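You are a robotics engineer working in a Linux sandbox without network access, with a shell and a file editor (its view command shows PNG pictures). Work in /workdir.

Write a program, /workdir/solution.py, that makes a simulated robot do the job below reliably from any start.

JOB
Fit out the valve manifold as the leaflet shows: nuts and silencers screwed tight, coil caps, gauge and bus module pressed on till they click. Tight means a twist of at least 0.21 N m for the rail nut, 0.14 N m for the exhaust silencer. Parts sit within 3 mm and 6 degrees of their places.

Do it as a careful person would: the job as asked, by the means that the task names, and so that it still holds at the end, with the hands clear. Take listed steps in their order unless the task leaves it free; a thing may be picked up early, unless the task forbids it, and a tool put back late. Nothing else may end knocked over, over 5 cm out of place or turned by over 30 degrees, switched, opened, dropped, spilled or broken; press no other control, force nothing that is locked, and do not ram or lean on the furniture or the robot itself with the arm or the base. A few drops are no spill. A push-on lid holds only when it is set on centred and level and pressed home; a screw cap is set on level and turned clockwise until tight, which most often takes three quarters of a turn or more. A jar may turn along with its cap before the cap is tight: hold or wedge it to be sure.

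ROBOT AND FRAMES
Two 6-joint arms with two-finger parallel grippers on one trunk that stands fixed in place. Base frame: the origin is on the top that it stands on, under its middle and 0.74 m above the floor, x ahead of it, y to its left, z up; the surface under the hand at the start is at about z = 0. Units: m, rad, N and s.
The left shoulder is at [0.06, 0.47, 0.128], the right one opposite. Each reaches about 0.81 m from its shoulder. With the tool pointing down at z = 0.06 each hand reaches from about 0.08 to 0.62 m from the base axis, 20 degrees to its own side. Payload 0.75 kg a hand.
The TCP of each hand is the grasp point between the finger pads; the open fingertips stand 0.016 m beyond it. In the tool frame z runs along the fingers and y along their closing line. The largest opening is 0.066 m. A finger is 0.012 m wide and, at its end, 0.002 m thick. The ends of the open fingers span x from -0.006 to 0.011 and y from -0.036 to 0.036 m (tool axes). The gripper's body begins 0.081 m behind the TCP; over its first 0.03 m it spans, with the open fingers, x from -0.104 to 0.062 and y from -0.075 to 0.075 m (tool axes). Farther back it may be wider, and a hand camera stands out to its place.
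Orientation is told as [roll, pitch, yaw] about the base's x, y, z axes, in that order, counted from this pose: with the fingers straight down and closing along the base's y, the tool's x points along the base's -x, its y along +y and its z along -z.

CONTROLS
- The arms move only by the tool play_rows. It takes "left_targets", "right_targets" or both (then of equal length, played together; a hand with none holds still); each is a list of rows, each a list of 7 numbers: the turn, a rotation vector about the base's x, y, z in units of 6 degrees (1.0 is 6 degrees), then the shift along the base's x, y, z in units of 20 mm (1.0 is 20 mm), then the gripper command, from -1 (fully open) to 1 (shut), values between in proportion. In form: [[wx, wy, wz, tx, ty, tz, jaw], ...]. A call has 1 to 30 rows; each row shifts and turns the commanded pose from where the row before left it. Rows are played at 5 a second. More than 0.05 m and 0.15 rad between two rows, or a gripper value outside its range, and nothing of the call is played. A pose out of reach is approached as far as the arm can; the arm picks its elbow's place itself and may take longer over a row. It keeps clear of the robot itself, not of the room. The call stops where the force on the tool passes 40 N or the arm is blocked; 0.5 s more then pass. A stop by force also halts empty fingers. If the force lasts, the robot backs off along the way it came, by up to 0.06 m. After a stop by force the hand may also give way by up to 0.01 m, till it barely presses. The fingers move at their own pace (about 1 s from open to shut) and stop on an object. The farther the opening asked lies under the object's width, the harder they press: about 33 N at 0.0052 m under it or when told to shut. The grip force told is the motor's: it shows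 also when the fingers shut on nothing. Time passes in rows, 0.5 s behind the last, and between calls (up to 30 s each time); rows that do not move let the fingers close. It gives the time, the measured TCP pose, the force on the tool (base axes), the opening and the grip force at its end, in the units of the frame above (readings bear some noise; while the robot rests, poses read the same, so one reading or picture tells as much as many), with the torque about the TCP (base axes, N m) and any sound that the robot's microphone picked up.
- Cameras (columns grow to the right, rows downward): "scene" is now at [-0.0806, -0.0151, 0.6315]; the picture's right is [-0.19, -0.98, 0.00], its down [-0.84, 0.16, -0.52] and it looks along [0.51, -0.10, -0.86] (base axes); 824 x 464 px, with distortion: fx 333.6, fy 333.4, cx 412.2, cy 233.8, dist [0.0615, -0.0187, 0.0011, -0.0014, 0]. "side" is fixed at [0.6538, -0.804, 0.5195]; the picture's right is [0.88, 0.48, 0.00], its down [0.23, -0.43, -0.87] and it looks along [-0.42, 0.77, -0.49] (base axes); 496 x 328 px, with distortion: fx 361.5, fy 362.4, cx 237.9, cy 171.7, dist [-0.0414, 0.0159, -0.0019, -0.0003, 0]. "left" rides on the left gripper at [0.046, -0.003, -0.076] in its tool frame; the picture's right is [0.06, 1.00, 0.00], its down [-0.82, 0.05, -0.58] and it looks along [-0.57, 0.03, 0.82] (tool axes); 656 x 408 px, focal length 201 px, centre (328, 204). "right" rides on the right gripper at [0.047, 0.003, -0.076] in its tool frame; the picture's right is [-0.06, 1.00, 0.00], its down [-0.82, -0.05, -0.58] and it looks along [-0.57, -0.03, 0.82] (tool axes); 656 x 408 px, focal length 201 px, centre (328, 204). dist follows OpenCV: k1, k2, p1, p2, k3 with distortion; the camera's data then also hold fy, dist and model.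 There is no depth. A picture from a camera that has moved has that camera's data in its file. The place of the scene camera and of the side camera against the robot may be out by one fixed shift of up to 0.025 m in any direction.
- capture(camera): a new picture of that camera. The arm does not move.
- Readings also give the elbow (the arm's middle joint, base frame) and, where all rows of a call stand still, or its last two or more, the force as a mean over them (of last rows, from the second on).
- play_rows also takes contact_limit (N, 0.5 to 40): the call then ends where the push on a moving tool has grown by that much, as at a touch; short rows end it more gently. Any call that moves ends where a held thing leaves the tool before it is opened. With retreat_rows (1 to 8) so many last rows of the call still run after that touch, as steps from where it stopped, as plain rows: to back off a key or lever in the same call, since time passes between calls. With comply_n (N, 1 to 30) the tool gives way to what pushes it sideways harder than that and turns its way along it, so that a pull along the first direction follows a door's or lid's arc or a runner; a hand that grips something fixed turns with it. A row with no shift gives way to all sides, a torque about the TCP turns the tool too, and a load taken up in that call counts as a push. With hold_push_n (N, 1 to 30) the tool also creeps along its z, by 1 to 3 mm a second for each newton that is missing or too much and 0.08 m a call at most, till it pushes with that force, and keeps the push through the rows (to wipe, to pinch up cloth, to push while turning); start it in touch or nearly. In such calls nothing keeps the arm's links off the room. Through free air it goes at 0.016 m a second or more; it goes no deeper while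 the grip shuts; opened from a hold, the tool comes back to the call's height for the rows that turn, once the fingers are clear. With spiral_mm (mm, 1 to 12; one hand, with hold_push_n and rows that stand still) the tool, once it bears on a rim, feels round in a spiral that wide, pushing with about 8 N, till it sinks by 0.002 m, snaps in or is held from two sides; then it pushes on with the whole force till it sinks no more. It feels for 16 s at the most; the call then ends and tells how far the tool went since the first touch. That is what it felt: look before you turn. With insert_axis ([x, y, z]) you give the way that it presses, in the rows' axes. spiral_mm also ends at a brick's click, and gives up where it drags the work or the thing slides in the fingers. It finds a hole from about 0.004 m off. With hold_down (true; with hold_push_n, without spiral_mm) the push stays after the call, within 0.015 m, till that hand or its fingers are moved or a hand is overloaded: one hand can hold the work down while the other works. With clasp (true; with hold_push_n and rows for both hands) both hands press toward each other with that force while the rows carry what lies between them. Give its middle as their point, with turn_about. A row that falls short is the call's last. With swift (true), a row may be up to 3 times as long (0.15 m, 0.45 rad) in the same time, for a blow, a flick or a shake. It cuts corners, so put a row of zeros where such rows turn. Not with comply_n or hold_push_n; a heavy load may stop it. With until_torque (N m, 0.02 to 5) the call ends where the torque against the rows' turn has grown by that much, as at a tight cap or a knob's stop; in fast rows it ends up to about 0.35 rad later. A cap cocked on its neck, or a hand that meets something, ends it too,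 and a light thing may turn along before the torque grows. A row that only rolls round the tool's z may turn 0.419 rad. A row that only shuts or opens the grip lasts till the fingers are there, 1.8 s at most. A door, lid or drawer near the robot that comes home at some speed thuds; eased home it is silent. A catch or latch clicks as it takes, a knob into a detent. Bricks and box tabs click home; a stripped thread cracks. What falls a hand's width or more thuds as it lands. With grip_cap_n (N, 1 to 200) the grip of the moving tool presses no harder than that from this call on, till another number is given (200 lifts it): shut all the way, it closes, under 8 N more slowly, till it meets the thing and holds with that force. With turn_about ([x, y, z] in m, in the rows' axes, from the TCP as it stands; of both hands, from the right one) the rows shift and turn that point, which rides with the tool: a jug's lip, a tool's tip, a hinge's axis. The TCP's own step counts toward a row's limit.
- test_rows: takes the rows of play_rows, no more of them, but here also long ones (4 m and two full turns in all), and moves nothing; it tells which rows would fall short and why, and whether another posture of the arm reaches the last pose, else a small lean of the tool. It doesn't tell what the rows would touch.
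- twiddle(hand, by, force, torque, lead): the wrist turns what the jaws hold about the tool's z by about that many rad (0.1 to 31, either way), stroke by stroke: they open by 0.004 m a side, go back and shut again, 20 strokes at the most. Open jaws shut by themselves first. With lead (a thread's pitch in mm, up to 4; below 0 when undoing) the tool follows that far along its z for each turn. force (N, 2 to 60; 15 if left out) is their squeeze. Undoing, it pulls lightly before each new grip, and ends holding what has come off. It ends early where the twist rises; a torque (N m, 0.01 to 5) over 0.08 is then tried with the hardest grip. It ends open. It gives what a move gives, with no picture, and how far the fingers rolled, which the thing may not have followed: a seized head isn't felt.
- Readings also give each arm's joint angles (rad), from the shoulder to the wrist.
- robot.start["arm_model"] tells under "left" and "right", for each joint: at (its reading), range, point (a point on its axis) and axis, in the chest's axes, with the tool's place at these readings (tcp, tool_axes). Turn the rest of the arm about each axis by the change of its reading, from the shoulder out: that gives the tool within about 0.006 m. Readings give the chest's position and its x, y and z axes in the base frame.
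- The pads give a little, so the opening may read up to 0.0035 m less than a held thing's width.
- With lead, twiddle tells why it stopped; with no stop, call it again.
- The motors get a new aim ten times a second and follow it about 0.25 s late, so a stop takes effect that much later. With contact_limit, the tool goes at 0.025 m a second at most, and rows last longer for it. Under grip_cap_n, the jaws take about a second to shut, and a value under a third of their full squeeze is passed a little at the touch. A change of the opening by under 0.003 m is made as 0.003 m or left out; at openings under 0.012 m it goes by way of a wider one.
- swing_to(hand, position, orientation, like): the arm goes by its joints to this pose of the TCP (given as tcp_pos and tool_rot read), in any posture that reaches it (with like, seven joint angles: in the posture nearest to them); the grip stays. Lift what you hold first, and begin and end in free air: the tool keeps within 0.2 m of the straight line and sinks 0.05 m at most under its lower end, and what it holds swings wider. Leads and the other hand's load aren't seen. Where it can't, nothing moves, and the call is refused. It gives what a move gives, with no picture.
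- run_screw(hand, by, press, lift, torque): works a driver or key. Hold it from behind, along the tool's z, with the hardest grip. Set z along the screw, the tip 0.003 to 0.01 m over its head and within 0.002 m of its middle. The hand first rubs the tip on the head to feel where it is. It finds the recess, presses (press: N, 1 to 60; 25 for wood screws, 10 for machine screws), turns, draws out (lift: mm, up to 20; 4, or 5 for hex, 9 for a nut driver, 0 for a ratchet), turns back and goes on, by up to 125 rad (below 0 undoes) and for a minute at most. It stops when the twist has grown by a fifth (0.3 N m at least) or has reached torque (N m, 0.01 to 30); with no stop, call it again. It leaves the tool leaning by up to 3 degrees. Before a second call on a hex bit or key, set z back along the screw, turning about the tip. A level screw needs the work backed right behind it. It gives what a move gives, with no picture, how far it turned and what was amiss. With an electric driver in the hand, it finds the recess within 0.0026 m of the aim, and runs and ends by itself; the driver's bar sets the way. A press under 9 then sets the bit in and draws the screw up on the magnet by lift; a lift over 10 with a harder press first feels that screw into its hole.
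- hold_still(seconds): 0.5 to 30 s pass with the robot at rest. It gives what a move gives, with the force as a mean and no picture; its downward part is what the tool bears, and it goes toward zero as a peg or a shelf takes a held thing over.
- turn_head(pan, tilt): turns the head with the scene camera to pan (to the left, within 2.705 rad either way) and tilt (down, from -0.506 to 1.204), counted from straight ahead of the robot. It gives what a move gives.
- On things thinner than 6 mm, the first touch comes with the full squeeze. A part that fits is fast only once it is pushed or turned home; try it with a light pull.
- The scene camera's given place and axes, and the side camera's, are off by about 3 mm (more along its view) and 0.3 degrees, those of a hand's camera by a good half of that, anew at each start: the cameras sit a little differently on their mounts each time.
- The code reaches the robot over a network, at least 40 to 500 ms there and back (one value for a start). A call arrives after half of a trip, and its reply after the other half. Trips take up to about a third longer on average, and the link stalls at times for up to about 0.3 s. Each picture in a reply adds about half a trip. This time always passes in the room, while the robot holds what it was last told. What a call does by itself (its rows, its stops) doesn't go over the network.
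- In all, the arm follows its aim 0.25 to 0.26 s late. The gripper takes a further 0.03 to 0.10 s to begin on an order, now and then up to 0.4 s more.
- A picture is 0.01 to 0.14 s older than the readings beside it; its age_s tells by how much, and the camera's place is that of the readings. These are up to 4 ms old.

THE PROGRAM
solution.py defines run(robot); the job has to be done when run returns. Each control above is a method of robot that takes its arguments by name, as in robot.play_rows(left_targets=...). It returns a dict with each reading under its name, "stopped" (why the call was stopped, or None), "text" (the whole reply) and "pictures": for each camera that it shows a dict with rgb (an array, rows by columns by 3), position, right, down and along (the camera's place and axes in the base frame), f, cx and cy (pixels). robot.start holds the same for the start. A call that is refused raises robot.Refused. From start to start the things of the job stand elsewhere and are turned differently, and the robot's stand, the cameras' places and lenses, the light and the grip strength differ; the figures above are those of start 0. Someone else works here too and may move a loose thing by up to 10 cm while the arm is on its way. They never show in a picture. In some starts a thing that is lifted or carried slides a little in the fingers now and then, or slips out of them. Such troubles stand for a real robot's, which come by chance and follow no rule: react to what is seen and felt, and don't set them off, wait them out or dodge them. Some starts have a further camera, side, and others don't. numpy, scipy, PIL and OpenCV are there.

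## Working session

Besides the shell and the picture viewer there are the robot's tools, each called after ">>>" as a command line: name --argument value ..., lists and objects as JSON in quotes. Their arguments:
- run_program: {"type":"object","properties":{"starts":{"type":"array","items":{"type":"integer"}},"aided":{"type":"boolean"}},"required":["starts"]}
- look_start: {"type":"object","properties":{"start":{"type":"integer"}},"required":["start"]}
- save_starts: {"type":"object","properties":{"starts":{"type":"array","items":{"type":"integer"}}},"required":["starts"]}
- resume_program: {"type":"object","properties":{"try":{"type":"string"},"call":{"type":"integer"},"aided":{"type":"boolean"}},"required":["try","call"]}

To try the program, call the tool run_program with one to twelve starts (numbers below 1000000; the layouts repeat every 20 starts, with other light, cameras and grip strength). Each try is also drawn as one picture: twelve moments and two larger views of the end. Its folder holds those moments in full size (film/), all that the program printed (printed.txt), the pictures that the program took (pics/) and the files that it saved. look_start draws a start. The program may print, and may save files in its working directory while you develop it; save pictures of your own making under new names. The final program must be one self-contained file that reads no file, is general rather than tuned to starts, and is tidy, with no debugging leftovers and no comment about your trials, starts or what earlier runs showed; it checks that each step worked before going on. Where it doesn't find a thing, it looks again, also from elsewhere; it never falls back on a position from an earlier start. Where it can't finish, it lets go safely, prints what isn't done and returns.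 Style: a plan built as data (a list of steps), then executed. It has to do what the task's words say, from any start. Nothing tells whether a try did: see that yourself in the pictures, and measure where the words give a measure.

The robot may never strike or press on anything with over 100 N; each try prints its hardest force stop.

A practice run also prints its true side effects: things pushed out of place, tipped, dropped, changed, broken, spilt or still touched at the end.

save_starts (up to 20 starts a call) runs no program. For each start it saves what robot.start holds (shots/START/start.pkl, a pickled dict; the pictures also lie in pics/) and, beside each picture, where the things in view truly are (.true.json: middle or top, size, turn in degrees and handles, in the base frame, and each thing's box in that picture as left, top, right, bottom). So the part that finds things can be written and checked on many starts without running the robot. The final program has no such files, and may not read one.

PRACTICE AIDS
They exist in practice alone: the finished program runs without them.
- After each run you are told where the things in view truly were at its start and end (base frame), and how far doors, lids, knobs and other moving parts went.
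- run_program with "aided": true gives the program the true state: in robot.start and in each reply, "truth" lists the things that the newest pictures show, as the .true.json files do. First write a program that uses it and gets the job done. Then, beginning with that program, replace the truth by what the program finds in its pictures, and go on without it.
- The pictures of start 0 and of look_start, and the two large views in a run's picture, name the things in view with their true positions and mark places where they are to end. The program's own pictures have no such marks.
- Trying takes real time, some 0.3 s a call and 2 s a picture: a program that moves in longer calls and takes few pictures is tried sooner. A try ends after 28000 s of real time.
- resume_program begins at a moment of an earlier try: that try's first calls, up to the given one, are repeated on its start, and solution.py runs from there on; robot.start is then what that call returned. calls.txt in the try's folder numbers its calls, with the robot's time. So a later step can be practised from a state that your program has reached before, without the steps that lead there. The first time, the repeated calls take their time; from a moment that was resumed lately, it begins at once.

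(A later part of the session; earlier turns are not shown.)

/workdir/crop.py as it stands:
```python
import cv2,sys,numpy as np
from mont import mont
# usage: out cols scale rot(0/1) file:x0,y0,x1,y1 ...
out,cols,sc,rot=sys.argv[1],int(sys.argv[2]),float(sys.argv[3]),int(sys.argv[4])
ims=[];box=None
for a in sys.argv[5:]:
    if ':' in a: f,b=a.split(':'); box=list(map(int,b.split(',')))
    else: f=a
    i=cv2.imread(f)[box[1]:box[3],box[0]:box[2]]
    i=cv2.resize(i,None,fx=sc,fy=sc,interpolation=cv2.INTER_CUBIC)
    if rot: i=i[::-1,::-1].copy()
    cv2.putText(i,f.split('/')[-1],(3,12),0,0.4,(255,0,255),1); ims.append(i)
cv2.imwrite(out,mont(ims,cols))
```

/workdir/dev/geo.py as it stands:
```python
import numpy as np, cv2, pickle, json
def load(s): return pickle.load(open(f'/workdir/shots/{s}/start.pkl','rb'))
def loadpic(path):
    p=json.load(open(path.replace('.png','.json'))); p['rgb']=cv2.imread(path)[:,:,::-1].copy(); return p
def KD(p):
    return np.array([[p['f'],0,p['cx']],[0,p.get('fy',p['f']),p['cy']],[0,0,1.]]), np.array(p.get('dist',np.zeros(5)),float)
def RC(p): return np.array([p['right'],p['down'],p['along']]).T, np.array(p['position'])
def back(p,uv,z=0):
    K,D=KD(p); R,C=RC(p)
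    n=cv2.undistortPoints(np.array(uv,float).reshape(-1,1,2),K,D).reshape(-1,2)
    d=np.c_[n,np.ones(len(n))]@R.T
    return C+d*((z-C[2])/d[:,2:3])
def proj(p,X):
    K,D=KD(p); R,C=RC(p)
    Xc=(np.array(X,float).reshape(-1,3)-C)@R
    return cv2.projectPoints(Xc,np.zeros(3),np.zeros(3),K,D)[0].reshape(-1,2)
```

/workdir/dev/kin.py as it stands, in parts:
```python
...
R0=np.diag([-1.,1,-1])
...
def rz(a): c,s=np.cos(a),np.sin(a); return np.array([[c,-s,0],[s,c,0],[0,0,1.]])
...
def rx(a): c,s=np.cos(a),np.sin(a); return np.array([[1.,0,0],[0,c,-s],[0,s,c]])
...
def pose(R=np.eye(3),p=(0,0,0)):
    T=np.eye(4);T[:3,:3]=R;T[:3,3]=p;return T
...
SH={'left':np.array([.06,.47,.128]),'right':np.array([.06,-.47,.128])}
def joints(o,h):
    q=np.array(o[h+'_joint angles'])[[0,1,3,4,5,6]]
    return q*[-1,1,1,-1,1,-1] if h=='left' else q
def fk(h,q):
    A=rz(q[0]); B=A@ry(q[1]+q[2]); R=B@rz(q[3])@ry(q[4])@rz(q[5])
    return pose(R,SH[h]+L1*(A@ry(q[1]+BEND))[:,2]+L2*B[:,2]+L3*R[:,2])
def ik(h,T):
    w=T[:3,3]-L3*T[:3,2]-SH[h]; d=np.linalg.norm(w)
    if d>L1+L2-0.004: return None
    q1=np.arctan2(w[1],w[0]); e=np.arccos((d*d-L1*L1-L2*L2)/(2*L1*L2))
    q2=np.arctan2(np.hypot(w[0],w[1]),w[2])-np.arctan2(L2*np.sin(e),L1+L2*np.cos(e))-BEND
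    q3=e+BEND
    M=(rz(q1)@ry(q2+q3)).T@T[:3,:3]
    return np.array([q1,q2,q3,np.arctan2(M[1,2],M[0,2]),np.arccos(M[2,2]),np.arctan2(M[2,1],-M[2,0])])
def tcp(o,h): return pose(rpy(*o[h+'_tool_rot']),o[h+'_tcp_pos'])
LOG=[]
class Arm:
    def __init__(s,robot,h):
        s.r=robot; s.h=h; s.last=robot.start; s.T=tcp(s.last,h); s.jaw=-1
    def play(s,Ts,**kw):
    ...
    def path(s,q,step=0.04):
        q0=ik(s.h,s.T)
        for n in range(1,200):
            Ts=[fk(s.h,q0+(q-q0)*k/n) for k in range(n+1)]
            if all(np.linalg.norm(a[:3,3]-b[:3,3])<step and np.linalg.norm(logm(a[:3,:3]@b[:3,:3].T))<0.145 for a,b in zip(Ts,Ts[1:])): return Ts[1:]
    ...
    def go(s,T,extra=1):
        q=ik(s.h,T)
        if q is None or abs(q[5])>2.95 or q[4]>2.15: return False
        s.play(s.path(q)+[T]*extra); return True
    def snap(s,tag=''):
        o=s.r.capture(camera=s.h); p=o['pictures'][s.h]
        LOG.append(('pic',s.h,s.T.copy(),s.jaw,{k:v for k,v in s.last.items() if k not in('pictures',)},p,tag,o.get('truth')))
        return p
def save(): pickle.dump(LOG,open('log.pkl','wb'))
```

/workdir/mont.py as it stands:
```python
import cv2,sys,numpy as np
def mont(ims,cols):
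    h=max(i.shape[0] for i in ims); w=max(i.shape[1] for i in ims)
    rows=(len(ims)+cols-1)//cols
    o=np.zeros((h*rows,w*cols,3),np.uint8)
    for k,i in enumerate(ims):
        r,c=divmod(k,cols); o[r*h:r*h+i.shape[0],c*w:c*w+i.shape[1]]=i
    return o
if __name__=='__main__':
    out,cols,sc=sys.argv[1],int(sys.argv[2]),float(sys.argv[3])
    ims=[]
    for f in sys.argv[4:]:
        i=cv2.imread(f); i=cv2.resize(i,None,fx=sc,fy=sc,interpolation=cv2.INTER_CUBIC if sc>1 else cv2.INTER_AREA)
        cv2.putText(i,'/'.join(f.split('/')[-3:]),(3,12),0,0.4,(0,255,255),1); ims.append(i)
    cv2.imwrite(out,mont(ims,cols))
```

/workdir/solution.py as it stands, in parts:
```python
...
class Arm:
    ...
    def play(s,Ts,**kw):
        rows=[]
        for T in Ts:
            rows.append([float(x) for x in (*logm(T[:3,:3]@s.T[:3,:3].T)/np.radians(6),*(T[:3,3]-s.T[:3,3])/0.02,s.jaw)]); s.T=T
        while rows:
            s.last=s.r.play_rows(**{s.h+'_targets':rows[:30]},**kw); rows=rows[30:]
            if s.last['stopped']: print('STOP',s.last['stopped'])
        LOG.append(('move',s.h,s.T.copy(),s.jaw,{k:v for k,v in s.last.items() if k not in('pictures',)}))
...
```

>>> run_program --starts '[0,10,19,9]'

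```text
start 0: the program ran to its end; ended at 305 s after 183 calls; force stops 0; side effects: none; picture: runs/004_start0/film.png
truly, at the start (base frame, m): blue valve middle [0.396, 0.154, 0.019], turned -156.0 degrees; green valve middle [0.152, 0.025, 0.019], turned 63.0 degrees; blue valve middle [0.129, 0.17, 0.019], turned -66.0 degrees; blanking plate middle [0.159, 0.34, 0.017], turned -28.0 degrees; green valve middle [0.217, 0.048, 0.019], turned -21.0 degrees; blue valve middle [0.304, 0.197, 0.019], turned -111.0 degrees; clamp rail middle [0.43, -0.164, 0.006], turned -87.0 degrees; coil cap middle [0.246, -0.396, 0.013], turned -30.0 degrees; coil cap middle [0.113, -0.357, 0.013], turned -103.0 degrees; coil cap middle [0.226, -0.224, 0.013], turned 50.0 degrees; coil cap middle [0.233, -0.034, 0.013], turned -165.0 degrees; coil cap middle [0.206, -0.398, 0.013], turned -24.0 degrees; rail nut middle [0.374, 0.228, 0.008], turned 166.0 degrees; rail nut middle [0.472, 0.067, 0.008], turned -10.0 degrees; exhaust silencer middle [0.342, -0.323, 0.024], turned -80.0 degrees; exhaust silencer middle [0.292, -0.507, 0.024], turned -31.0 degrees
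truly, at the end (base frame, m): blue valve middle [0.396, 0.154, 0.019], turned -156.0 degrees; green valve middle [0.152, 0.025, 0.019], turned 63.0 degrees; blue valve middle [0.129, 0.17, 0.019], turned -66.0 degrees; blanking plate middle [0.159, 0.34, 0.017], turned -28.0 degrees; green valve middle [0.217, 0.048, 0.019], turned -21.0 degrees; blue valve middle [0.304, 0.197, 0.019], turned -111.0 degrees; clamp rail middle [0.43, -0.164, 0.006], turned -87.0 degrees; coil cap middle [0.246, -0.396, 0.013], turned -30.0 degrees; coil cap middle [0.113, -0.357, 0.013], turned -103.0 degrees; coil cap middle [0.226, -0.224, 0.013], turned 50.0 degrees; coil cap middle [0.233, -0.034, 0.013], turned -165.0 degrees; coil cap middle [0.206, -0.398, 0.013], turned -24.0 degrees; rail nut middle [0.374, 0.228, 0.008], turned 166.0 degrees; rail nut middle [0.472, 0.067, 0.008], turned -10.0 degrees; exhaust silencer middle [0.342, -0.323, 0.024], turned -80.0 degrees; exhaust silencer middle [0.292, -0.507, 0.024], turned -31.0 degrees
left [-0.     -0.0001 -0.0003] [ 0.0007 -0.0009  0.0002 -0.0012 -0.0003 -0.0006]
right [ 0.     -0.0002 -0.0005] [-0.     -0.0008 -0.0006  0.0007 -0.0003  0.0018]

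start 10: the program crashed; ended at 0 s after 0 calls; force stops 0; side effects: none; picture: runs/004_start10/film.png
truly, at the start (base frame, m): blue valve middle [0.163, 0.316, 0.019], turned 118.0 degrees; green valve middle [0.326, 0.318, 0.019], turned 153.0 degrees; blue valve middle [0.198, 0.184, 0.019], turned -59.0 degrees; blanking plate middle [0.386, 0.245, 0.017], turned -20.0 degrees; green valve middle [0.122, 0.066, 0.019], turned 10.0 degrees; blue valve middle [0.407, 0.314, 0.019], turned -91.0 degrees; clamp rail middle [0.422, 0.045, 0.006], turned -85.0 degrees; coil cap middle [0.38, -0.126, 0.013], turned -98.0 degrees; coil cap middle [0.118, -0.281, 0.013], turned 29.0 degrees; coil cap middle [0.418, -0.204, 0.013], turned 79.0 degrees; coil cap middle [0.216, -0.24, 0.013], turned 65.0 degrees; coil cap middle [0.185, -0.173, 0.013], turned 149.0 degrees; rail nut middle [0.137, -0.004, 0.008], turned -59.0 degrees; rail nut middle [0.123, 0.258, 0.008], turned 79.0 degrees; exhaust silencer middle [0.447, -0.151, 0.024], turned 158.0 degrees; exhaust silencer middle [0.142, -0.124, 0.024], turned -92.0 degrees
truly, at the end (base frame, m): blue valve middle [0.163, 0.316, 0.019], turned 118.0 degrees; green valve middle [0.326, 0.318, 0.019], turned 153.0 degrees; blue valve middle [0.198, 0.184, 0.019], turned -59.0 degrees; blanking plate middle [0.386, 0.245, 0.017], turned -20.0 degrees; green valve middle [0.122, 0.066, 0.019], turned 10.0 degrees; blue valve middle [0.407, 0.314, 0.019], turned -91.0 degrees; clamp rail middle [0.422, 0.045, 0.006], turned -85.0 degrees; coil cap middle [0.38, -0.126, 0.013], turned -98.0 degrees; coil cap middle [0.118, -0.281, 0.013], turned 29.0 degrees; coil cap middle [0.418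, -0.204, 0.013], turned 79.0 degrees; coil cap middle [0.216, -0.24, 0.013], turned 65.0 degrees; coil cap middle [0.185, -0.173, 0.013], turned 149.0 degrees; rail nut middle [0.137, -0.004, 0.008], turned -59.0 degrees; rail nut middle [0.123, 0.258, 0.008], turned 79.0 degrees; exhaust silencer middle [0.447, -0.151, 0.024], turned 158.0 degrees; exhaust silencer middle [0.142, -0.124, 0.024], turned -92.0 degrees
Traceback (most recent call last):
  File "solution.py", line 65, in run
    for h in A: print(h,(fk(h,joints(robot.start,h))-tcp(robot.start,h))[:3,3],ik(h,tcp(robot.start,h))-joints(robot.start,h))
                                                                               ~~~~~~~~~~~~~~~~~~~~~~~~^~~~~~~~~~~~~~~~~~~~~~
TypeError: unsupported operand type(s) for -: 'NoneType' and 'float'

start 19: the program ran to its end; ended at 274 s after 189 calls; force stops 0; side effects: none; picture: runs/004_start19/film.png
truly, at the start (base frame, m): blue valve middle [0.418, 0.295, 0.019], turned -14.0 degrees; green valve middle [0.358, 0.232, 0.019], turned -3.0 degrees; blue valve middle [0.057, 0.31, 0.019], turned 88.0 degrees; blanking plate middle [0.283, 0.218, 0.017], turned -139.0 degrees; green valve middle [0.533, 0.316, 0.019], turned 177.0 degrees; blue valve middle [0.328, 0.324, 0.019], turned 68.0 degrees; clamp rail middle [0.125, -0.007, 0.006], turned -88.0 degrees; coil cap middle [0.35, -0.117, 0.013], turned -174.0 degrees; coil cap middle [0.07, -0.308, 0.013], turned 34.0 degrees; coil cap middle [0.215, -0.196, 0.013], turned 25.0 degrees; coil cap middle [0.033, -0.103, 0.013], turned 82.0 degrees; coil cap middle [0.189, -0.303, 0.013], turned -53.0 degrees; rail nut middle [0.39, 0.023, 0.008], turned 67.0 degrees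; rail nut middle [0.418, 0.427, 0.008], turned 149.0 degrees; exhaust silencer middle [0.395, -0.042, 0.024], turned 66.0 degrees; exhaust silencer middle [0.131, -0.323, 0.024], turned 114.0 degrees
truly, at the end (base frame, m): blue valve middle [0.418, 0.295, 0.019], turned -14.0 degrees; green valve middle [0.358, 0.232, 0.019], turned -3.0 degrees; blue valve middle [0.057, 0.31, 0.019], turned 88.0 degrees; blanking plate middle [0.283, 0.218, 0.017], turned -139.0 degrees; green valve middle [0.533, 0.316, 0.019], turned 177.0 degrees; blue valve middle [0.328, 0.324, 0.019], turned 68.0 degrees; clamp rail middle [0.125, -0.007, 0.006], turned -88.0 degrees; coil cap middle [0.35, -0.117, 0.013], turned -174.0 degrees; coil cap middle [0.07, -0.308, 0.013], turned 34.0 degrees; coil cap middle [0.215, -0.196, 0.013], turned 25.0 degrees; coil cap middle [0.033, -0.103, 0.013], turned 82.0 degrees; coil cap middle [0.189, -0.303, 0.013], turned -53.0 degrees; rail nut middle [0.39, 0.023, 0.008], turned 67.0 degrees; rail nut middle [0.418, 0.427, 0.008], turned 149.0 degrees; exhaust silencer middle [0.395, -0.042, 0.024], turned 66.0 degrees; exhaust silencer middle [0.131, -0.323, 0.024], turned 114.0 degrees
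left [ 0.0004 -0.0002 -0.0002] [-0.0011 -0.0011  0.0009  0.0015  0.0007 -0.0016]
right [ 0.0002 -0.0002  0.0005] [ 0.0006  0.0018 -0.0008  0.0001  0.0015  0.0006]

start 9: the program ran to its end; ended at 320 s after 197 calls; force stops 0; side effects: none; picture: runs/004_start9/film.png
truly, at the start (base frame, m): blue valve middle [0.588, 0.506, 0.019], turned 161.0 degrees; green valve middle [0.339, 0.313, 0.019], turned -34.0 degrees; blue valve middle [0.225, 0.539, 0.019], turned -67.0 degrees; blanking plate middle [0.489, 0.499, 0.017], turned -157.0 degrees; green valve middle [0.274, 0.314, 0.019], turned -104.0 degrees; blue valve middle [0.386, 0.421, 0.019], turned 11.0 degrees; clamp rail middle [0.49, -0.121, 0.006], turned 69.0 degrees; coil cap middle [0.437, 0.058, 0.013], turned 63.0 degrees; coil cap middle [0.235, -0.108, 0.013], turned 161.0 degrees; coil cap middle [0.18, -0.092, 0.013], turned -139.0 degrees; coil cap middle [0.324, -0.238, 0.013], turned 91.0 degrees; coil cap middle [0.079, -0.159, 0.013], turned 155.0 degrees; rail nut middle [0.45, 0.308, 0.008], turned -23.0 degrees; rail nut middle [0.146, 0.236, 0.008], turned -161.0 degrees; exhaust silencer middle [0.461, 0.187, 0.024], turned -116.0 degrees; exhaust silencer middle [0.32, -0.085, 0.024], turned 0.0 degrees
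truly, at the end (base frame, m): blue valve middle [0.588, 0.506, 0.019], turned 161.0 degrees; green valve middle [0.339, 0.313, 0.019], turned -34.0 degrees; blue valve middle [0.225, 0.539, 0.019], turned -67.0 degrees; blanking plate middle [0.489, 0.499, 0.017], turned -157.0 degrees; green valve middle [0.274, 0.314, 0.019], turned -104.0 degrees; blue valve middle [0.386, 0.421, 0.019], turned 11.0 degrees; clamp rail middle [0.49, -0.121, 0.006], turned 69.0 degrees; coil cap middle [0.437, 0.058, 0.013], turned 63.0 degrees; coil cap middle [0.235, -0.108, 0.013], turned 161.0 degrees; coil cap middle [0.18, -0.092, 0.013], turned -139.0 degrees; coil cap middle [0.324, -0.238, 0.013], turned 91.0 degrees; coil cap middle [0.079, -0.159, 0.013], turned 155.0 degrees; rail nut middle [0.45, 0.308, 0.008], turned -23.0 degrees; rail nut middle [0.146, 0.236, 0.008], turned -161.0 degrees; exhaust silencer middle [0.461, 0.187, 0.024], turned -116.0 degrees; exhaust silencer middle [0.32, -0.085, 0.024], turned 0.0 degrees
left [ 0.     -0.0001 -0.0002] [ 0.0004 -0.0013  0.0009 -0.0004 -0.0013 -0.0015]
right [ 0.     -0.     -0.0002] [ 0.0001 -0.0011  0.0004  0.     -0.0007  0.0022]
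```

```bash
cd /workdir; for s in 0 19 9; do stat -c '%y %n' runs/004_start$s/solution.py runs/004_start$s/log.pkl; done; cd dev; python3 -c "
from kin import *
np.set_printoptions(precision=1,suppress=True,linewidth=200)
for s in (0,19,9):
  L=pickle.load(open(f'../runs/004_start{s}/log.pkl','rb'))
  for h in ('left','right'):
    E=[]
    for e in L:
      if e[0]=='pic' and e[1]==h:
        q=ik(h,e[2]);o=e[4];d=(joints(o,h)-q)*1000;E.append(d)
        if s==0 and h=='right': print(e[6],q,d,(tcp(o,h)-e[2])[:3,3]*1e3,(fk(h,joints(o,h))-tcp(o,h))[:3,3]*1e3,o[h+'_contact_force'],e[3],o[h+'_opening'])
    E=np.array(E);print(s,h,np.percentile(E,10,axis=0),np.percentile(E,90,axis=0))
"
```

```text
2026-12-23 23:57:13.596444780 +0000 runs/004_start0/solution.py
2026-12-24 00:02:09.585317657 +0000 runs/004_start0/log.pkl
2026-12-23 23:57:16.217287253 +0000 runs/004_start19/solution.py
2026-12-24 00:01:49.385317033 +0000 runs/004_start19/log.pkl
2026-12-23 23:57:12.524726445 +0000 runs/004_start9/solution.py
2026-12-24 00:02:23.281318081 +0000 runs/004_start9/log.pkl
0 left [-11.2 -28.5 -68.7 -12.1 -24.8 -14.9] [ 4.2 63.9 48.8 20.8 72.4  4.7]
man [ 1.1  0.6  0.9 -0.   1.6 -0.6] [-7.2 -3.  10.4 19.3 13.1 -1.2] [-2.  -4.4 -1.5] [-0.4  0.2 -0.2] [-9.2, -18.5, -4.8] 0.4 0.0195
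man [ 0.9  0.7  0.6 -0.   1.7  0.8] [ 3.9 -5.9 16.9  1.1 -4.3 -5. ] [-2.5 -0.1 -1.6] [-0.4  0.2 -0.4] [-18.4, -23.3, -9.6] 0.9 0.0032
man [ 0.9  0.1  1.7  0.   1.3 -0.4] [ -5.5  19.1   1.2  14.3   9.1 -11.8] [-1.3 -0.8 -7.6] [-0.2 -0.2 -0.2] [10.2, 13.4, 2.7] -1.0 0.066
man [ 1.1  0.6  0.9 -0.2  1.6  1.1] [  0.6 -11.   27.6  -3.6 -14.1  -7.7] [-0.4 -2.3 -2.1] [-0.3  0.1 -0.3] [-11.2, -21.5, -8.7] 0.9 0.0027
man [0.7 0.1 1.7 0.1 1.2 0.9] [  6.8  19.6  -3.8 -10.5   2.2  10.3] [ 0.7  1.  -6.9] [-0.4  0.2  0. ] [11.1, 11.0, 2.6] -0.5 0.0495
man [ 0.8  0.   1.9 -0.3  1.   1. ] [-2.  13.5  3.4  1.   0.2 -5.9] [-0.7 -0.7 -6.7] [ 0.5 -0.4  0.2] [11.0, 9.4, 1.9] -0.5 0.0495
hys [ 0.8  0.   1.9 -0.3  1.   1. ] [-0.  13.5  1.4  1.  -1.8 -5.9] [ 0.   0.2 -6.1] [-0.1  0.   0.3] [11.5, 8.1, 0.0] -0.5 0.0495
hys [ 0.8  0.   1.9 -0.3  1.   1. ] [  5.  -16.5  20.4  -4.   -1.8  -0.9] [-4.9 -3.   0.1] [ 0.1  0.1 -0.2] [-10.0, -8.3, -2.2] -0.5 0.0495
hys [ 0.8  0.   1.9 -0.3  1.   1. ] [ 5.  15.5  1.4 -3.   1.2 -0.9] [-1.6  1.  -6.4] [ 0.5 -0.1 -0.1] [9.5, 11.6, 1.4] -0.5 0.0495
hys [ 0.8  0.   1.9 -0.3  1.   1. ] [ -0.  -16.5  19.4   1.   -5.8  -7.9] [-3.  -3.4  0.6] [-0.6  0.3 -0.4] [-8.2, -9.2, -4.3] -0.5 0.0495
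man [0.7 0.4 1.2 0.  1.6 0.9] [ 3.9 -9.9 13.8 -8.  -7.4  4.8] [-1.8 -1.3  0.8] [ 0.2  0.2 -0.4] [-15.6, -12.4, -7.9] 0.9 0.0027
man [ 0.9  0.1  1.7  0.1  1.3 -2.1] [ -8.2  42.5 -32.5   3.4  44.    0. ] [ 2.4 -0.5 -7.4] [ 0.3 -0.1 -0.3] [11.3, 12.1, 2.1] 0.9 0.0027
man [ 0.7  0.1  1.7  0.2  1.2 -2.6] [  5.8  32.1 -28.6  -8.8  51.3   8.5] [-1.7 -0.7 -5.2] [-0.5  0.3  0.1] [10.8, 10.1, 3.0] 0.0 0.0328
man [ 0.9  0.4  1.1  0.   1.6 -2.4] [ -1.4  16.8 -25.8   2.8  41.1  -6.6] [-0.9 -2.  -0.3] [-0.4  0.1  0.3] [-11.6, -15.8, -6.4] -0.5 0.0498
man [0.9 0.5 1.1 0.2 1.8 2.7] [  9.1   9.6 -14.8 -19.8  27.    5.5] [-1.4 -1.5  0.5] [ 0.1 -0.4 -0.4] [-11.1, -17.9, -5.9] 0.9 0.0045
man [1.  0.7 0.6 0.  1.8 2.8] [  7.5  27.9 -48.6 -15.1  48.5  -0.6] [-1.9 -1.6 -0.8] [-0.2  0.4 -0.3] [-12.2, -22.1, -7.5] -1.0 0.066
hys [1.  0.7 0.6 0.  1.8 2.8] [ 12.5  34.9 -57.6 -15.1  48.5   6.4] [-3.7  1.1 -1.9] [ 0.   0.3 -0.3] [-15.7, -24.1, -10.2] -1.0 0.066
hys [1.  0.7 0.6 0.  1.8 2.8] [  5.5  28.9 -46.6 -15.1  43.5  -0.6] [-0.9 -0.9 -2.5] [ 0.1 -0.2  0.3] [-14.6, -24.9, -10.2] -1.0 0.066
man [ 1.   0.6  1.   0.   1.8 -0.8] [ -0.8  39.4 -10.9  15.4  15.5  -0.2] [ -1.6   1.3 -14.6] [-0.5  0.3 -0.5] [14.6, 21.1, 3.7] -0.5 0.05
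man [ 1.   0.4  1.3 -0.1  1.2 -1.9] [ -2.2  54.  -40.8   9.   49.9  -3. ] [  0.2   1.1 -15.7] [ 0.  -0.2 -0.1] [13.0, 18.0, 2.8] -0.5 0.05
man [ 0.9  0.3  1.2  0.2  1.5 -2.6] [  9.8  48.1 -21.8 -11.4  39.6  15.3] [ -2.5   0.4 -16.4] [-0.2  0.2 -0.3] [-2.1, -0.7, -7.4] 0.9 0.0035
man [0.9 0.7 0.8 0.1 1.8 1.1] [  1.7 -12.9  26.1  -7.3 -17.2  -0.7] [-0.8 -2.  -1.6] [0.2 0.4 0.3] [-15.0, -20.0, -7.2] 0.9 0.0035
man [ 1.   0.3  1.4 -0.1  1.3 -2.4] [ -0.9  48.1 -31.2   1.2  43.4   0.4] [ -0.3  -0.4 -13.6] [ 0.4 -0.2  0.2] [11.5, 16.9, 2.2] -0.5 0.0498
man [ 0.9  0.7  0.7 -0.1  1.9  0.8] [  5.6 -19.6  39.    1.2 -24.3  -2.4] [-3.5  0.6 -0.9] [ 0.2 -0.4 -0.2] [-17.2, -22.1, -7.4] -0.5 0.0498
hys [ 0.9  0.7  0.7 -0.1  1.9  0.8] [ -1.4  21.4  30.   -1.8 -22.3  -4.4] [  0.7  -0.9 -19.2] [ 0.1 -0.3 -0.3] [19.1, 25.1, 5.0] -0.5 0.0498
hys [ 0.9  0.7  0.7 -0.1  1.9  0.8] [  3.6 -18.6  40.    3.2 -24.3   2.6] [-3.2  0.  -1.9] [ 0.3 -0.3 -0.1] [-16.5, -21.7, -7.1] -0.5 0.0498
hys [ 0.9  0.7  0.7 -0.1  1.9  0.8] [  5.6  25.4  23.    3.2 -17.3   4.6] [ -2.7   1.8 -19.7] [0.  0.1 0. ] [18.8, 26.4, 3.7] -0.5 0.0498
hys [ 0.9  0.7  0.7 -0.1  1.9  0.8] [ -1.4 -19.6  44.    3.2 -26.3  -2.4] [-0.6 -2.3 -2.2] [-0.5  0.2 -0.4] [-16.2, -22.8, -7.8] -0.5 0.0498
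man [ 1.2  0.5  1.1 -0.3  1.4  2.5] [  3.   45.3 -17.8 -10.8  25.4  -1.4] [ -0.   -0.5 -17.8] [ 0.4 -0.4 -0.2] [9.7, 23.5, 2.5] 0.0 0.0328
man [ 1.   0.5  1.1 -0.2  1.5  0.9] [  8.3  26.9  11.7  -2.3 -12.7   5.9] [ -2.9   2.5 -17.2] [0.  0.1 0.1] [10.5, 18.1, 0.9] 0.0 0.0328
man [ 0.8  0.4  1.3  0.1  1.4 -0.8] [-1.3 34.8 -6.2 14.7 12.8 -5.5] [ -1.8   0.9 -13.9] [-0.3  0.2 -0.3] [10.8, 14.1, 0.9] -1.0 0.0658
man [0.9 0.6 1.  0.2 1.5 0.9] [  0.9 -11.1  25.5  -6.4 -14.9  -3.1] [-0.9 -2.5 -2.1] [ 0.   0.2 -0. ] [-14.0, -18.1, -6.5] 0.4 0.02
man [ 1.   0.3  1.4 -0.1  1.4 -0.6] [ -6.9  36.7 -12.8  18.9  16.2  -5.5] [ -0.3   0.8 -12.6] [ 0.  -0.2 -0.5] [10.8, 15.4, 1.2] -1.0 0.0658
man [ 0.8  0.2  1.6 -0.4  1.5  2.6] [ 13.8  33.8 -14.4  -7.8  17.    1. ] [-1.3  4.1 -8.3] [0.3 0.2 0.4] [10.3, 11.3, -0.5] 0.4 0.0195
hys [ 0.8  0.2  1.6 -0.4  1.5  2.6] [  7.8  35.8 -14.4 -11.8  22.    1. ] [ 0.1  1.1 -8.5] [0.1 0.1 0.3] [12.6, 10.6, 0.7] 0.4 0.0195
hys [ 0.8  0.2  1.6 -0.4  1.5  2.6] [13.8 -1.2  4.6 -7.8 20.   6. ] [-5.4 -0.6  0.1] [0.  0.5 0.5] [-10.7, -8.6, -3.5] 0.4 0.0195
hys [ 0.8  0.2  1.6 -0.4  1.5  2.6] [ 14.8  35.8 -16.4  -7.8  27.    8. ] [-2.3  3.2 -7.7] [ 0.2  0.4 -0.1] [9.4, 12.7, 1.1] 0.4 0.0195
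hys [ 0.8  0.2  1.6 -0.4  1.5  2.6] [  7.8   2.8  -0.4 -12.8  19.    2. ] [-2.4 -1.5  0.5] [ 0.1 -0.   0.2] [-8.9, -10.3, -4.3] 0.4 0.0195
0 right [ -3.2 -16.5 -35.  -13.5 -18.8  -6.1] [10.6 43.3 28.3 14.4 45.4  6.9]
19 left [-12.2 -14.3 -32.8 -22.7 -10.2 -17.2] [ 9.8 39.3 17.1 24.4 52.9 14.9]
19 right [ -9.6 -24.1 -16.7 -18.8 -15.9 -20.9] [10.6 32.9 35.2 24.6 30.1  9.8]
9 left [ -7.3  -6.9 -27.5 -10.4  -5.2  -4. ] [ 7.  45.3 16.7  8.2 39.2  7.9]
9 right [ -8.1   0.8 -38.1 -13.2  -8.  -10.2] [ 6.3 58.7 17.6 13.3 40.5  5.2]
```

```bash
cd /workdir/dev; python3 -c "
from kin import *
import sys; sys.path.append('..')
from mont import mont
L=pickle.load(open(f'../runs/004_start19/log.pkl','rb'))
P=[e for e in L if e[0]=='pic' and e[6]=='man']
ims=[]
for k in (0,1,2,3,4,5):
    i=P[k][5]['rgb'][:,:,::-1].copy();cv2.putText(i,str(k),(3,12),0,0.4,(255,0,255),1);ims.append(i)
cv2.imwrite('../v/a.png',mont(ims,2))
"
```

```text
(no output)
```

View /workdir/v/a.png

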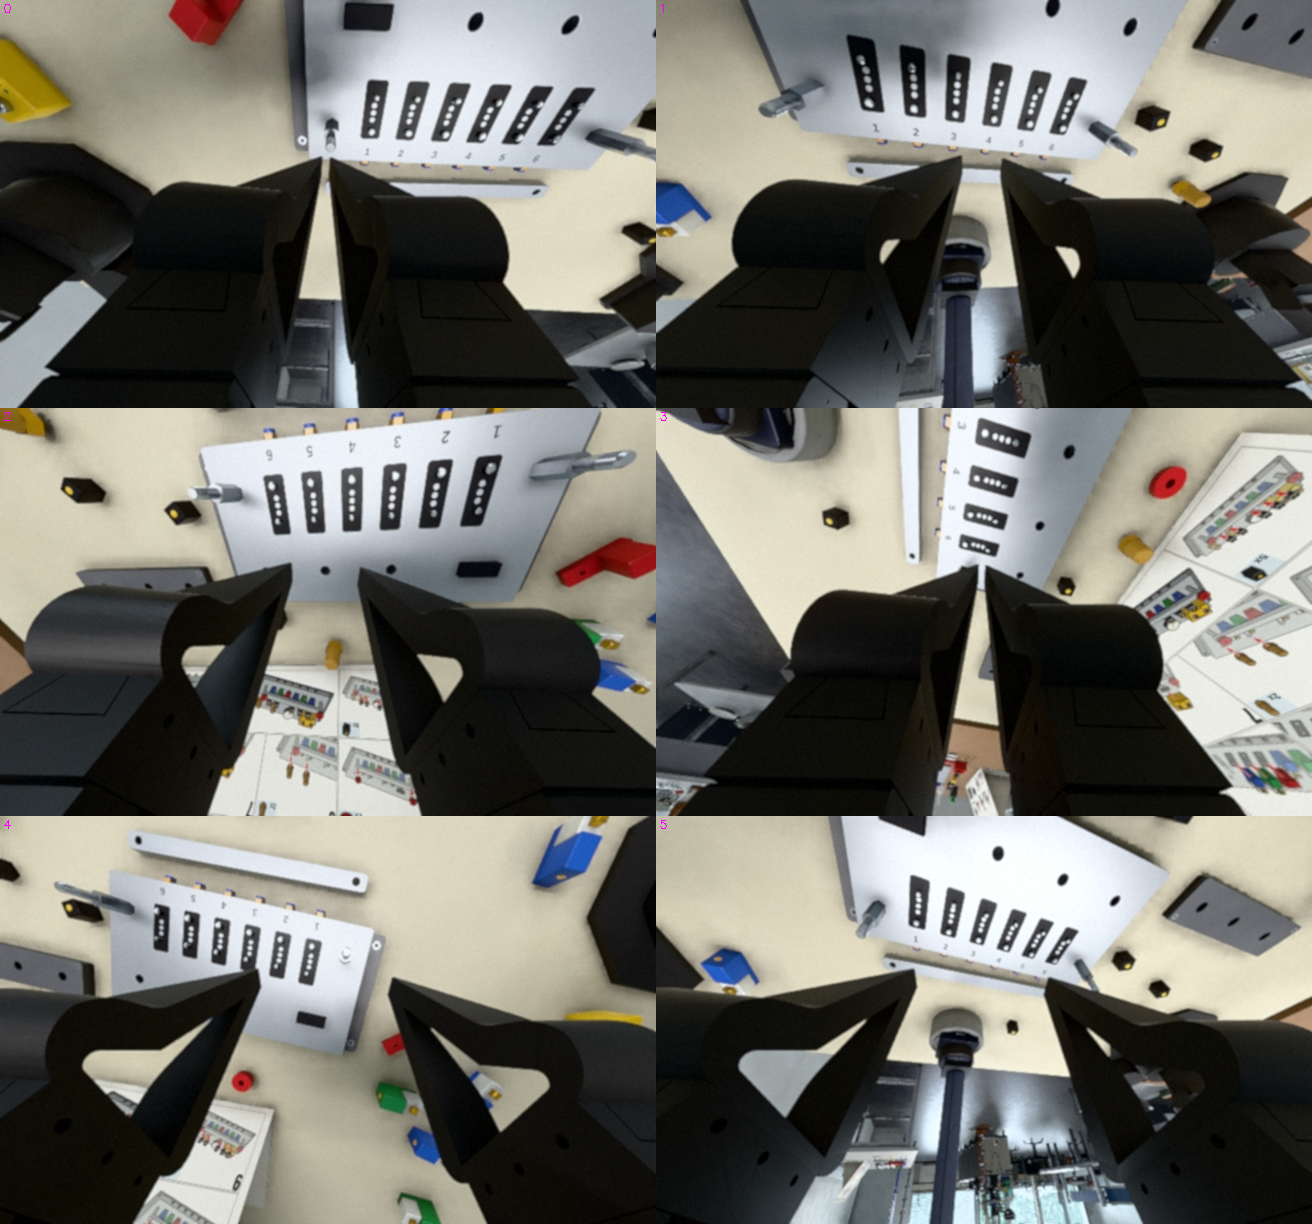

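```bash
cd /workdir
sed -i 's/if d>L1+L2-0.004: return None/if d>L1+L2-margin: return None/; s/def ik(h,T):/def ik(h,T,margin=0.004):/; s/q0=ik(s.h,s.T)/q0=ik(s.h,s.T,0)/; s/s.T=tcp(s.last,h); s.jaw=-1/s.T=pose(R0,s.last[h+"_tcp_pos"]); s.jaw=-1/' dev/kin.py
cd dev; python3 -c "
from geo import *
p=load(2)['pictures']['scene']
print(back(p,[(572,237)],0.04),back(p,[(333,185)],0.035))
for t in json.load(open('../shots/2/pics/000_scene.true.json'))['things']: print(t['name'],t['centre'],t['yaw'])
"; cd ..
cat dev/kin.py - > solution.py <<'E'
def run(robot):
    A={h:Arm(robot,h) for h in ('left','right')}
    park={h:pose(R0,[0.3,SH[h][1],0.25]) for h in A}
    for h in A: A[h].go(park[h])
    o=robot.capture(camera='scene')
    LOG.append(('scene',o['pictures']['scene']))
    tr=o['truth']
    items=[(tr[k]['name']+str(k),tr[k]['centre']) for k in (1,2,3,7,12,15)]+[('gauge',[0.183,-0.325,0.02]),('bus',[0.265,0.235,0.02])]
    for name,c in items:
        h='left' if c[1]>0 else 'right'; a=A[h]
        a.go(pose(R0,[c[0],c[1],0.15]))
        rad=np.arctan2(c[1]-SH[h][1],c[0]-0.06)
        for yaw in (-2.3,-0.8,0.8,2.3):
            R=rz(rad+yaw)@R0
            if a.go(pose(R,np.array([c[0],c[1],0.075])-R[:,0]*0.02)): a.snap(name)
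            R=R@rx(0.4)
            if a.go(pose(R,np.array([c[0],c[1],0.09])-R[:,0]*0.03+R[:,1]*[1,1,0]*0.13)): a.snap(name)
        a.go(pose(R0,[c[0],c[1],0.15]))
        a.go(park[h])
    L,R=A['left'],A['right']
    L.jaw=0.4
    print(L.go(pose(R0,[0.3,0.12,0.2])))
    Rr=np.array([[0,0,1.],[1,0,0],[0,1,0]]).T
    Rr=rz(-0.4)@Rr@rz(np.pi)
    print(ik('right',pose(Rr,[0.24,-0.02,0.25])))
    print(R.go(pose(Rr,[0.24,-0.02,0.25])))
    for yaw in (-0.4,-0.4+np.pi/2,-0.4-np.pi/2):
        L.go(pose(rz(yaw)@R0,[0.3,0.12,0.2])); L.snap('self'); R.snap('grip')
        L.go(pose(rz(yaw)@R0,[0.3,0.12,0.12])); L.snap('self'); R.snap('grip')
        robot.capture(camera='scene')
    save()
E
```

```text
[[ 0.20123371 -0.3153432   0.04      ]] [[0.27762211 0.24735488 0.035     ]]
blue valve [0.233, 0.151, 0.019] -148.0
green valve [0.246, 0.373, 0.019] 130.0
blue valve [-0.007, 0.132, 0.019] -87.0
blanking plate [0.108, 0.174, 0.017] -77.0
green valve [0.356, 0.269, 0.019] -20.0
blue valve [0.338, 0.166, 0.019] -127.0
clamp rail [0.426, -0.08, 0.006] 92.0
coil cap [0.272, -0.236, 0.013] -85.0
coil cap [0.171, -0.096, 0.013] 106.0
coil cap [0.518, -0.361, 0.013] -101.0
coil cap [0.468, -0.114, 0.013] -151.0
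coil cap [0.399, -0.245, 0.013] 60.0
rail nut [0.129, 0.025, 0.008] -61.0
rail nut [0.384, 0.092, 0.008] 141.0
exhaust silencer [0.118, -0.347, 0.024] 17.0
exhaust silencer [0.479, -0.206, 0.024] 72.0
```

```bash
cd /workdir; sed -i "s/for k in (1,2,3,7,12,15)/for k in (0,1,3,8,9,13,15)/; s/\[0.183,-0.325,0.02\]/[0.201,-0.315,0.02]/; s/\[0.265,0.235,0.02\]/[0.278,0.247,0.02]/" solution.py; cd dev; python3 -c "
from kin import *
for flip in (0,np.pi):
  Rr=np.array([[0,0,1.],[1,0,0],[0,1,0]]).T
  Rr=rz(-0.4)@Rr@rz(flip)
  for z in (0.12,0.16,0.2,0.25): print(flip,z,ik('right',pose(Rr,[0.24,-0.02,z])))
"
```

```text
0 0.12 [ 1.2039  0.3401  2.3577 -3.1049  1.1272 -0.0158]
0 0.16 [ 1.2039  0.2032  2.3514 -3.1018  0.9842 -0.022 ]
0 0.2 [ 1.2039  0.0805  2.3245 -3.0969  0.8347 -0.0301]
0 0.25 [ 1.2039 -0.0471  2.2633 -3.0865  0.6461 -0.044 ]
3.141592653589793 0.12 [ 1.2039  0.3401  2.3577 -3.1049  1.1272  3.1258]
3.141592653589793 0.16 [ 1.2039  0.2032  2.3514 -3.1018  0.9842  3.1195]
3.141592653589793 0.2 [ 1.2039  0.0805  2.3245 -3.0969  0.8347  3.1115]
3.141592653589793 0.25 [ 1.2039 -0.0471  2.2633 -3.0865  0.6461  3.0976]
```

```bash
cd /workdir; python3 - <<'E'
s=open('solution.py').read()
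s=s.replace("""    print(R.go(pose(Rr,[0.24,-0.02,0.25])))
""","""    R.play(R.path(np.array([1.2039,0.0805,2.3245,0,-0.8347,0])))
""").replace("[0.3,0.12,0.2]","[0.3,0.12,0.16]")
s=s.replace("    L,R=A['left'],A['right']\n","""    L,R=A['left'],A['right']
    for p0 in ([0.33,-0.02,0.12],[0.3,-0.25,0.1]):
        R.go(pose(R0,p0)); q=ik('right',R.T)
        for sg in (1,-1,-1,1,1,-1):
            for k in range(6):
                q=q+sg*np.array([2,6,-4,2,2,2])*1e-3
                R.play([fk('right',q)]); LOG.append(('ramp',q.copy(),R.last[ 'clock'],tcp(R.last,'right'),joints(R.last,'right'),R.last['right_contact_force'],R.last['right_ft_torque']))
    R.go(park['right'])
""")
open('solution.py','w').write(s)
E
```

```text
(no output)
```

>>> run_program --starts '[2,22]' --aided true

```text
start 2: the program ran to its end; ended at 440 s after 255 calls; force stops 2, the hardest at 62 N; side effects: none; picture: runs/005_start2/film.png
truly, at the start (base frame, m): blue valve middle [0.233, 0.151, 0.019], turned -148.0 degrees; green valve middle [0.246, 0.373, 0.019], turned 130.0 degrees; blue valve middle [-0.007, 0.132, 0.019], turned -87.0 degrees; blanking plate middle [0.108, 0.174, 0.017], turned -77.0 degrees; green valve middle [0.356, 0.269, 0.019], turned -20.0 degrees; blue valve middle [0.338, 0.166, 0.019], turned -127.0 degrees; clamp rail middle [0.426, -0.08, 0.006], turned 92.0 degrees; coil cap middle [0.272, -0.236, 0.013], turned -85.0 degrees; coil cap middle [0.171, -0.096, 0.013], turned 106.0 degrees; coil cap middle [0.518, -0.361, 0.013], turned -101.0 degrees; coil cap middle [0.468, -0.114, 0.013], turned -151.0 degrees; coil cap middle [0.399, -0.245, 0.013], turned 60.0 degrees; rail nut middle [0.129, 0.025, 0.008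], turned -61.0 degrees; rail nut middle [0.384, 0.092, 0.008], turned 141.0 degrees; exhaust silencer middle [0.118, -0.347, 0.024], turned 17.0 degrees; exhaust silencer middle [0.479, -0.206, 0.024], turned 72.0 degrees
truly, at the end (base frame, m): blue valve middle [0.278, 0.184, 0.019], turned 174.0 degrees; green valve middle [0.24, 0.334, 0.019], turned 131.0 degrees; blue valve middle [-0.007, 0.132, 0.019], turned -87.0 degrees; blanking plate middle [0.11, 0.198, 0.017], turned -42.0 degrees; green valve middle [0.417, 0.308, 0.019], turned 43.0 degrees; blue valve middle [0.37, 0.182, 0.019], turned -162.0 degrees; clamp rail middle [0.426, -0.08, 0.006], turned 92.0 degrees; coil cap middle [0.272, -0.236, 0.013], turned -85.0 degrees; coil cap middle [0.171, -0.096, 0.013], turned 106.0 degrees; coil cap middle [0.518, -0.361, 0.013], turned -101.0 degrees; coil cap middle [0.468, -0.114, 0.013], turned -151.0 degrees; coil cap middle [0.399, -0.245, 0.013], turned 60.0 degrees; rail nut middle [0.129, 0.025, 0.008], turned -61.0 degrees; rail nut middle [0.379, 0.077, 0.008], turned 134.0 degrees; exhaust silencer middle [0.118, -0.347, 0.024], turned 17.0 degrees; exhaust silencer middle [0.479, -0.206, 0.024], turned 72.0 degrees
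STOP stopped in row 16 (left hand): the arm was blocked (upper arm on something outside); the commanded pose is now the measured one
STOP stopped in row 11 (left hand): the force on the tool passed its limit at 40 N (the readings are from after the stop); the commanded pose is now the measured one
STOP stopped in row 6 (left hand): the force on the tool passed its limit at 62 N (the readings are from after the stop); the commanded pose is now the measured one
True
[ 1.2039 -0.0471  2.2633 -3.0865  0.6461  3.0976]

start 22: the program ran to its end; ended at 347 s after 255 calls; force stops 2, the hardest at 65 N; side effects: none; picture: runs/005_start22/film.png
truly, at the start (base frame, m): blue valve middle [0.233, 0.151, 0.019], turned -148.0 degrees; green valve middle [0.246, 0.373, 0.019], turned 130.0 degrees; blue valve middle [-0.007, 0.132, 0.019], turned -87.0 degrees; blanking plate middle [0.108, 0.174, 0.017], turned -77.0 degrees; green valve middle [0.356, 0.269, 0.019], turned -20.0 degrees; blue valve middle [0.338, 0.166, 0.019], turned -127.0 degrees; clamp rail middle [0.426, -0.08, 0.006], turned 92.0 degrees; coil cap middle [0.272, -0.236, 0.013], turned -85.0 degrees; coil cap middle [0.171, -0.096, 0.013], turned 106.0 degrees; coil cap middle [0.518, -0.361, 0.013], turned -101.0 degrees; coil cap middle [0.468, -0.114, 0.013], turned -151.0 degrees; coil cap middle [0.399, -0.245, 0.013], turned 60.0 degrees; rail nut middle [0.129, 0.025, 0.008], turned -61.0 degrees; rail nut middle [0.384, 0.092, 0.008], turned 141.0 degrees; exhaust silencer middle [0.118, -0.347, 0.024], turned 17.0 degrees; exhaust silencer middle [0.479, -0.206, 0.024], turned 72.0 degrees
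truly, at the end (base frame, m): blue valve middle [0.275, 0.18, 0.019], turned 170.0 degrees; green valve middle [0.241, 0.337, 0.019], turned 134.0 degrees; blue valve middle [-0.007, 0.132, 0.019], turned -87.0 degrees; blanking plate middle [0.108, 0.191, 0.017], turned -41.0 degrees; green valve middle [0.412, 0.313, 0.019], turned 49.0 degrees; blue valve middle [0.364, 0.185, 0.019], turned -144.0 degrees; clamp rail middle [0.426, -0.08, 0.006], turned 92.0 degrees; coil cap middle [0.272, -0.236, 0.013], turned -85.0 degrees; coil cap middle [0.171, -0.096, 0.013], turned 106.0 degrees; coil cap middle [0.518, -0.361, 0.013], turned -101.0 degrees; coil cap middle [0.468, -0.114, 0.013], turned -151.0 degrees; coil cap middle [0.399, -0.245, 0.013], turned 60.0 degrees; rail nut middle [0.129, 0.025, 0.008], turned -61.0 degrees; rail nut middle [0.389, 0.095, 0.014], turned 152.0 degrees; exhaust silencer middle [0.118, -0.347, 0.024], turned 17.0 degrees; exhaust silencer middle [0.479, -0.206, 0.024], turned 72.0 degrees
STOP stopped in row 16 (left hand): the arm was blocked (upper arm on something outside); the commanded pose is now the measured one
STOP stopped in row 12 (left hand): the force on the tool passed its limit at 41 N (the readings are from after the stop); the commanded pose is now the measured one
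STOP stopped in row 6 (left hand): the force on the tool passed its limit at 65 N (the readings are from after the stop); the commanded pose is now the measured one
True
[ 1.2039 -0.0471  2.2633 -3.0865  0.6461  3.0976]
```

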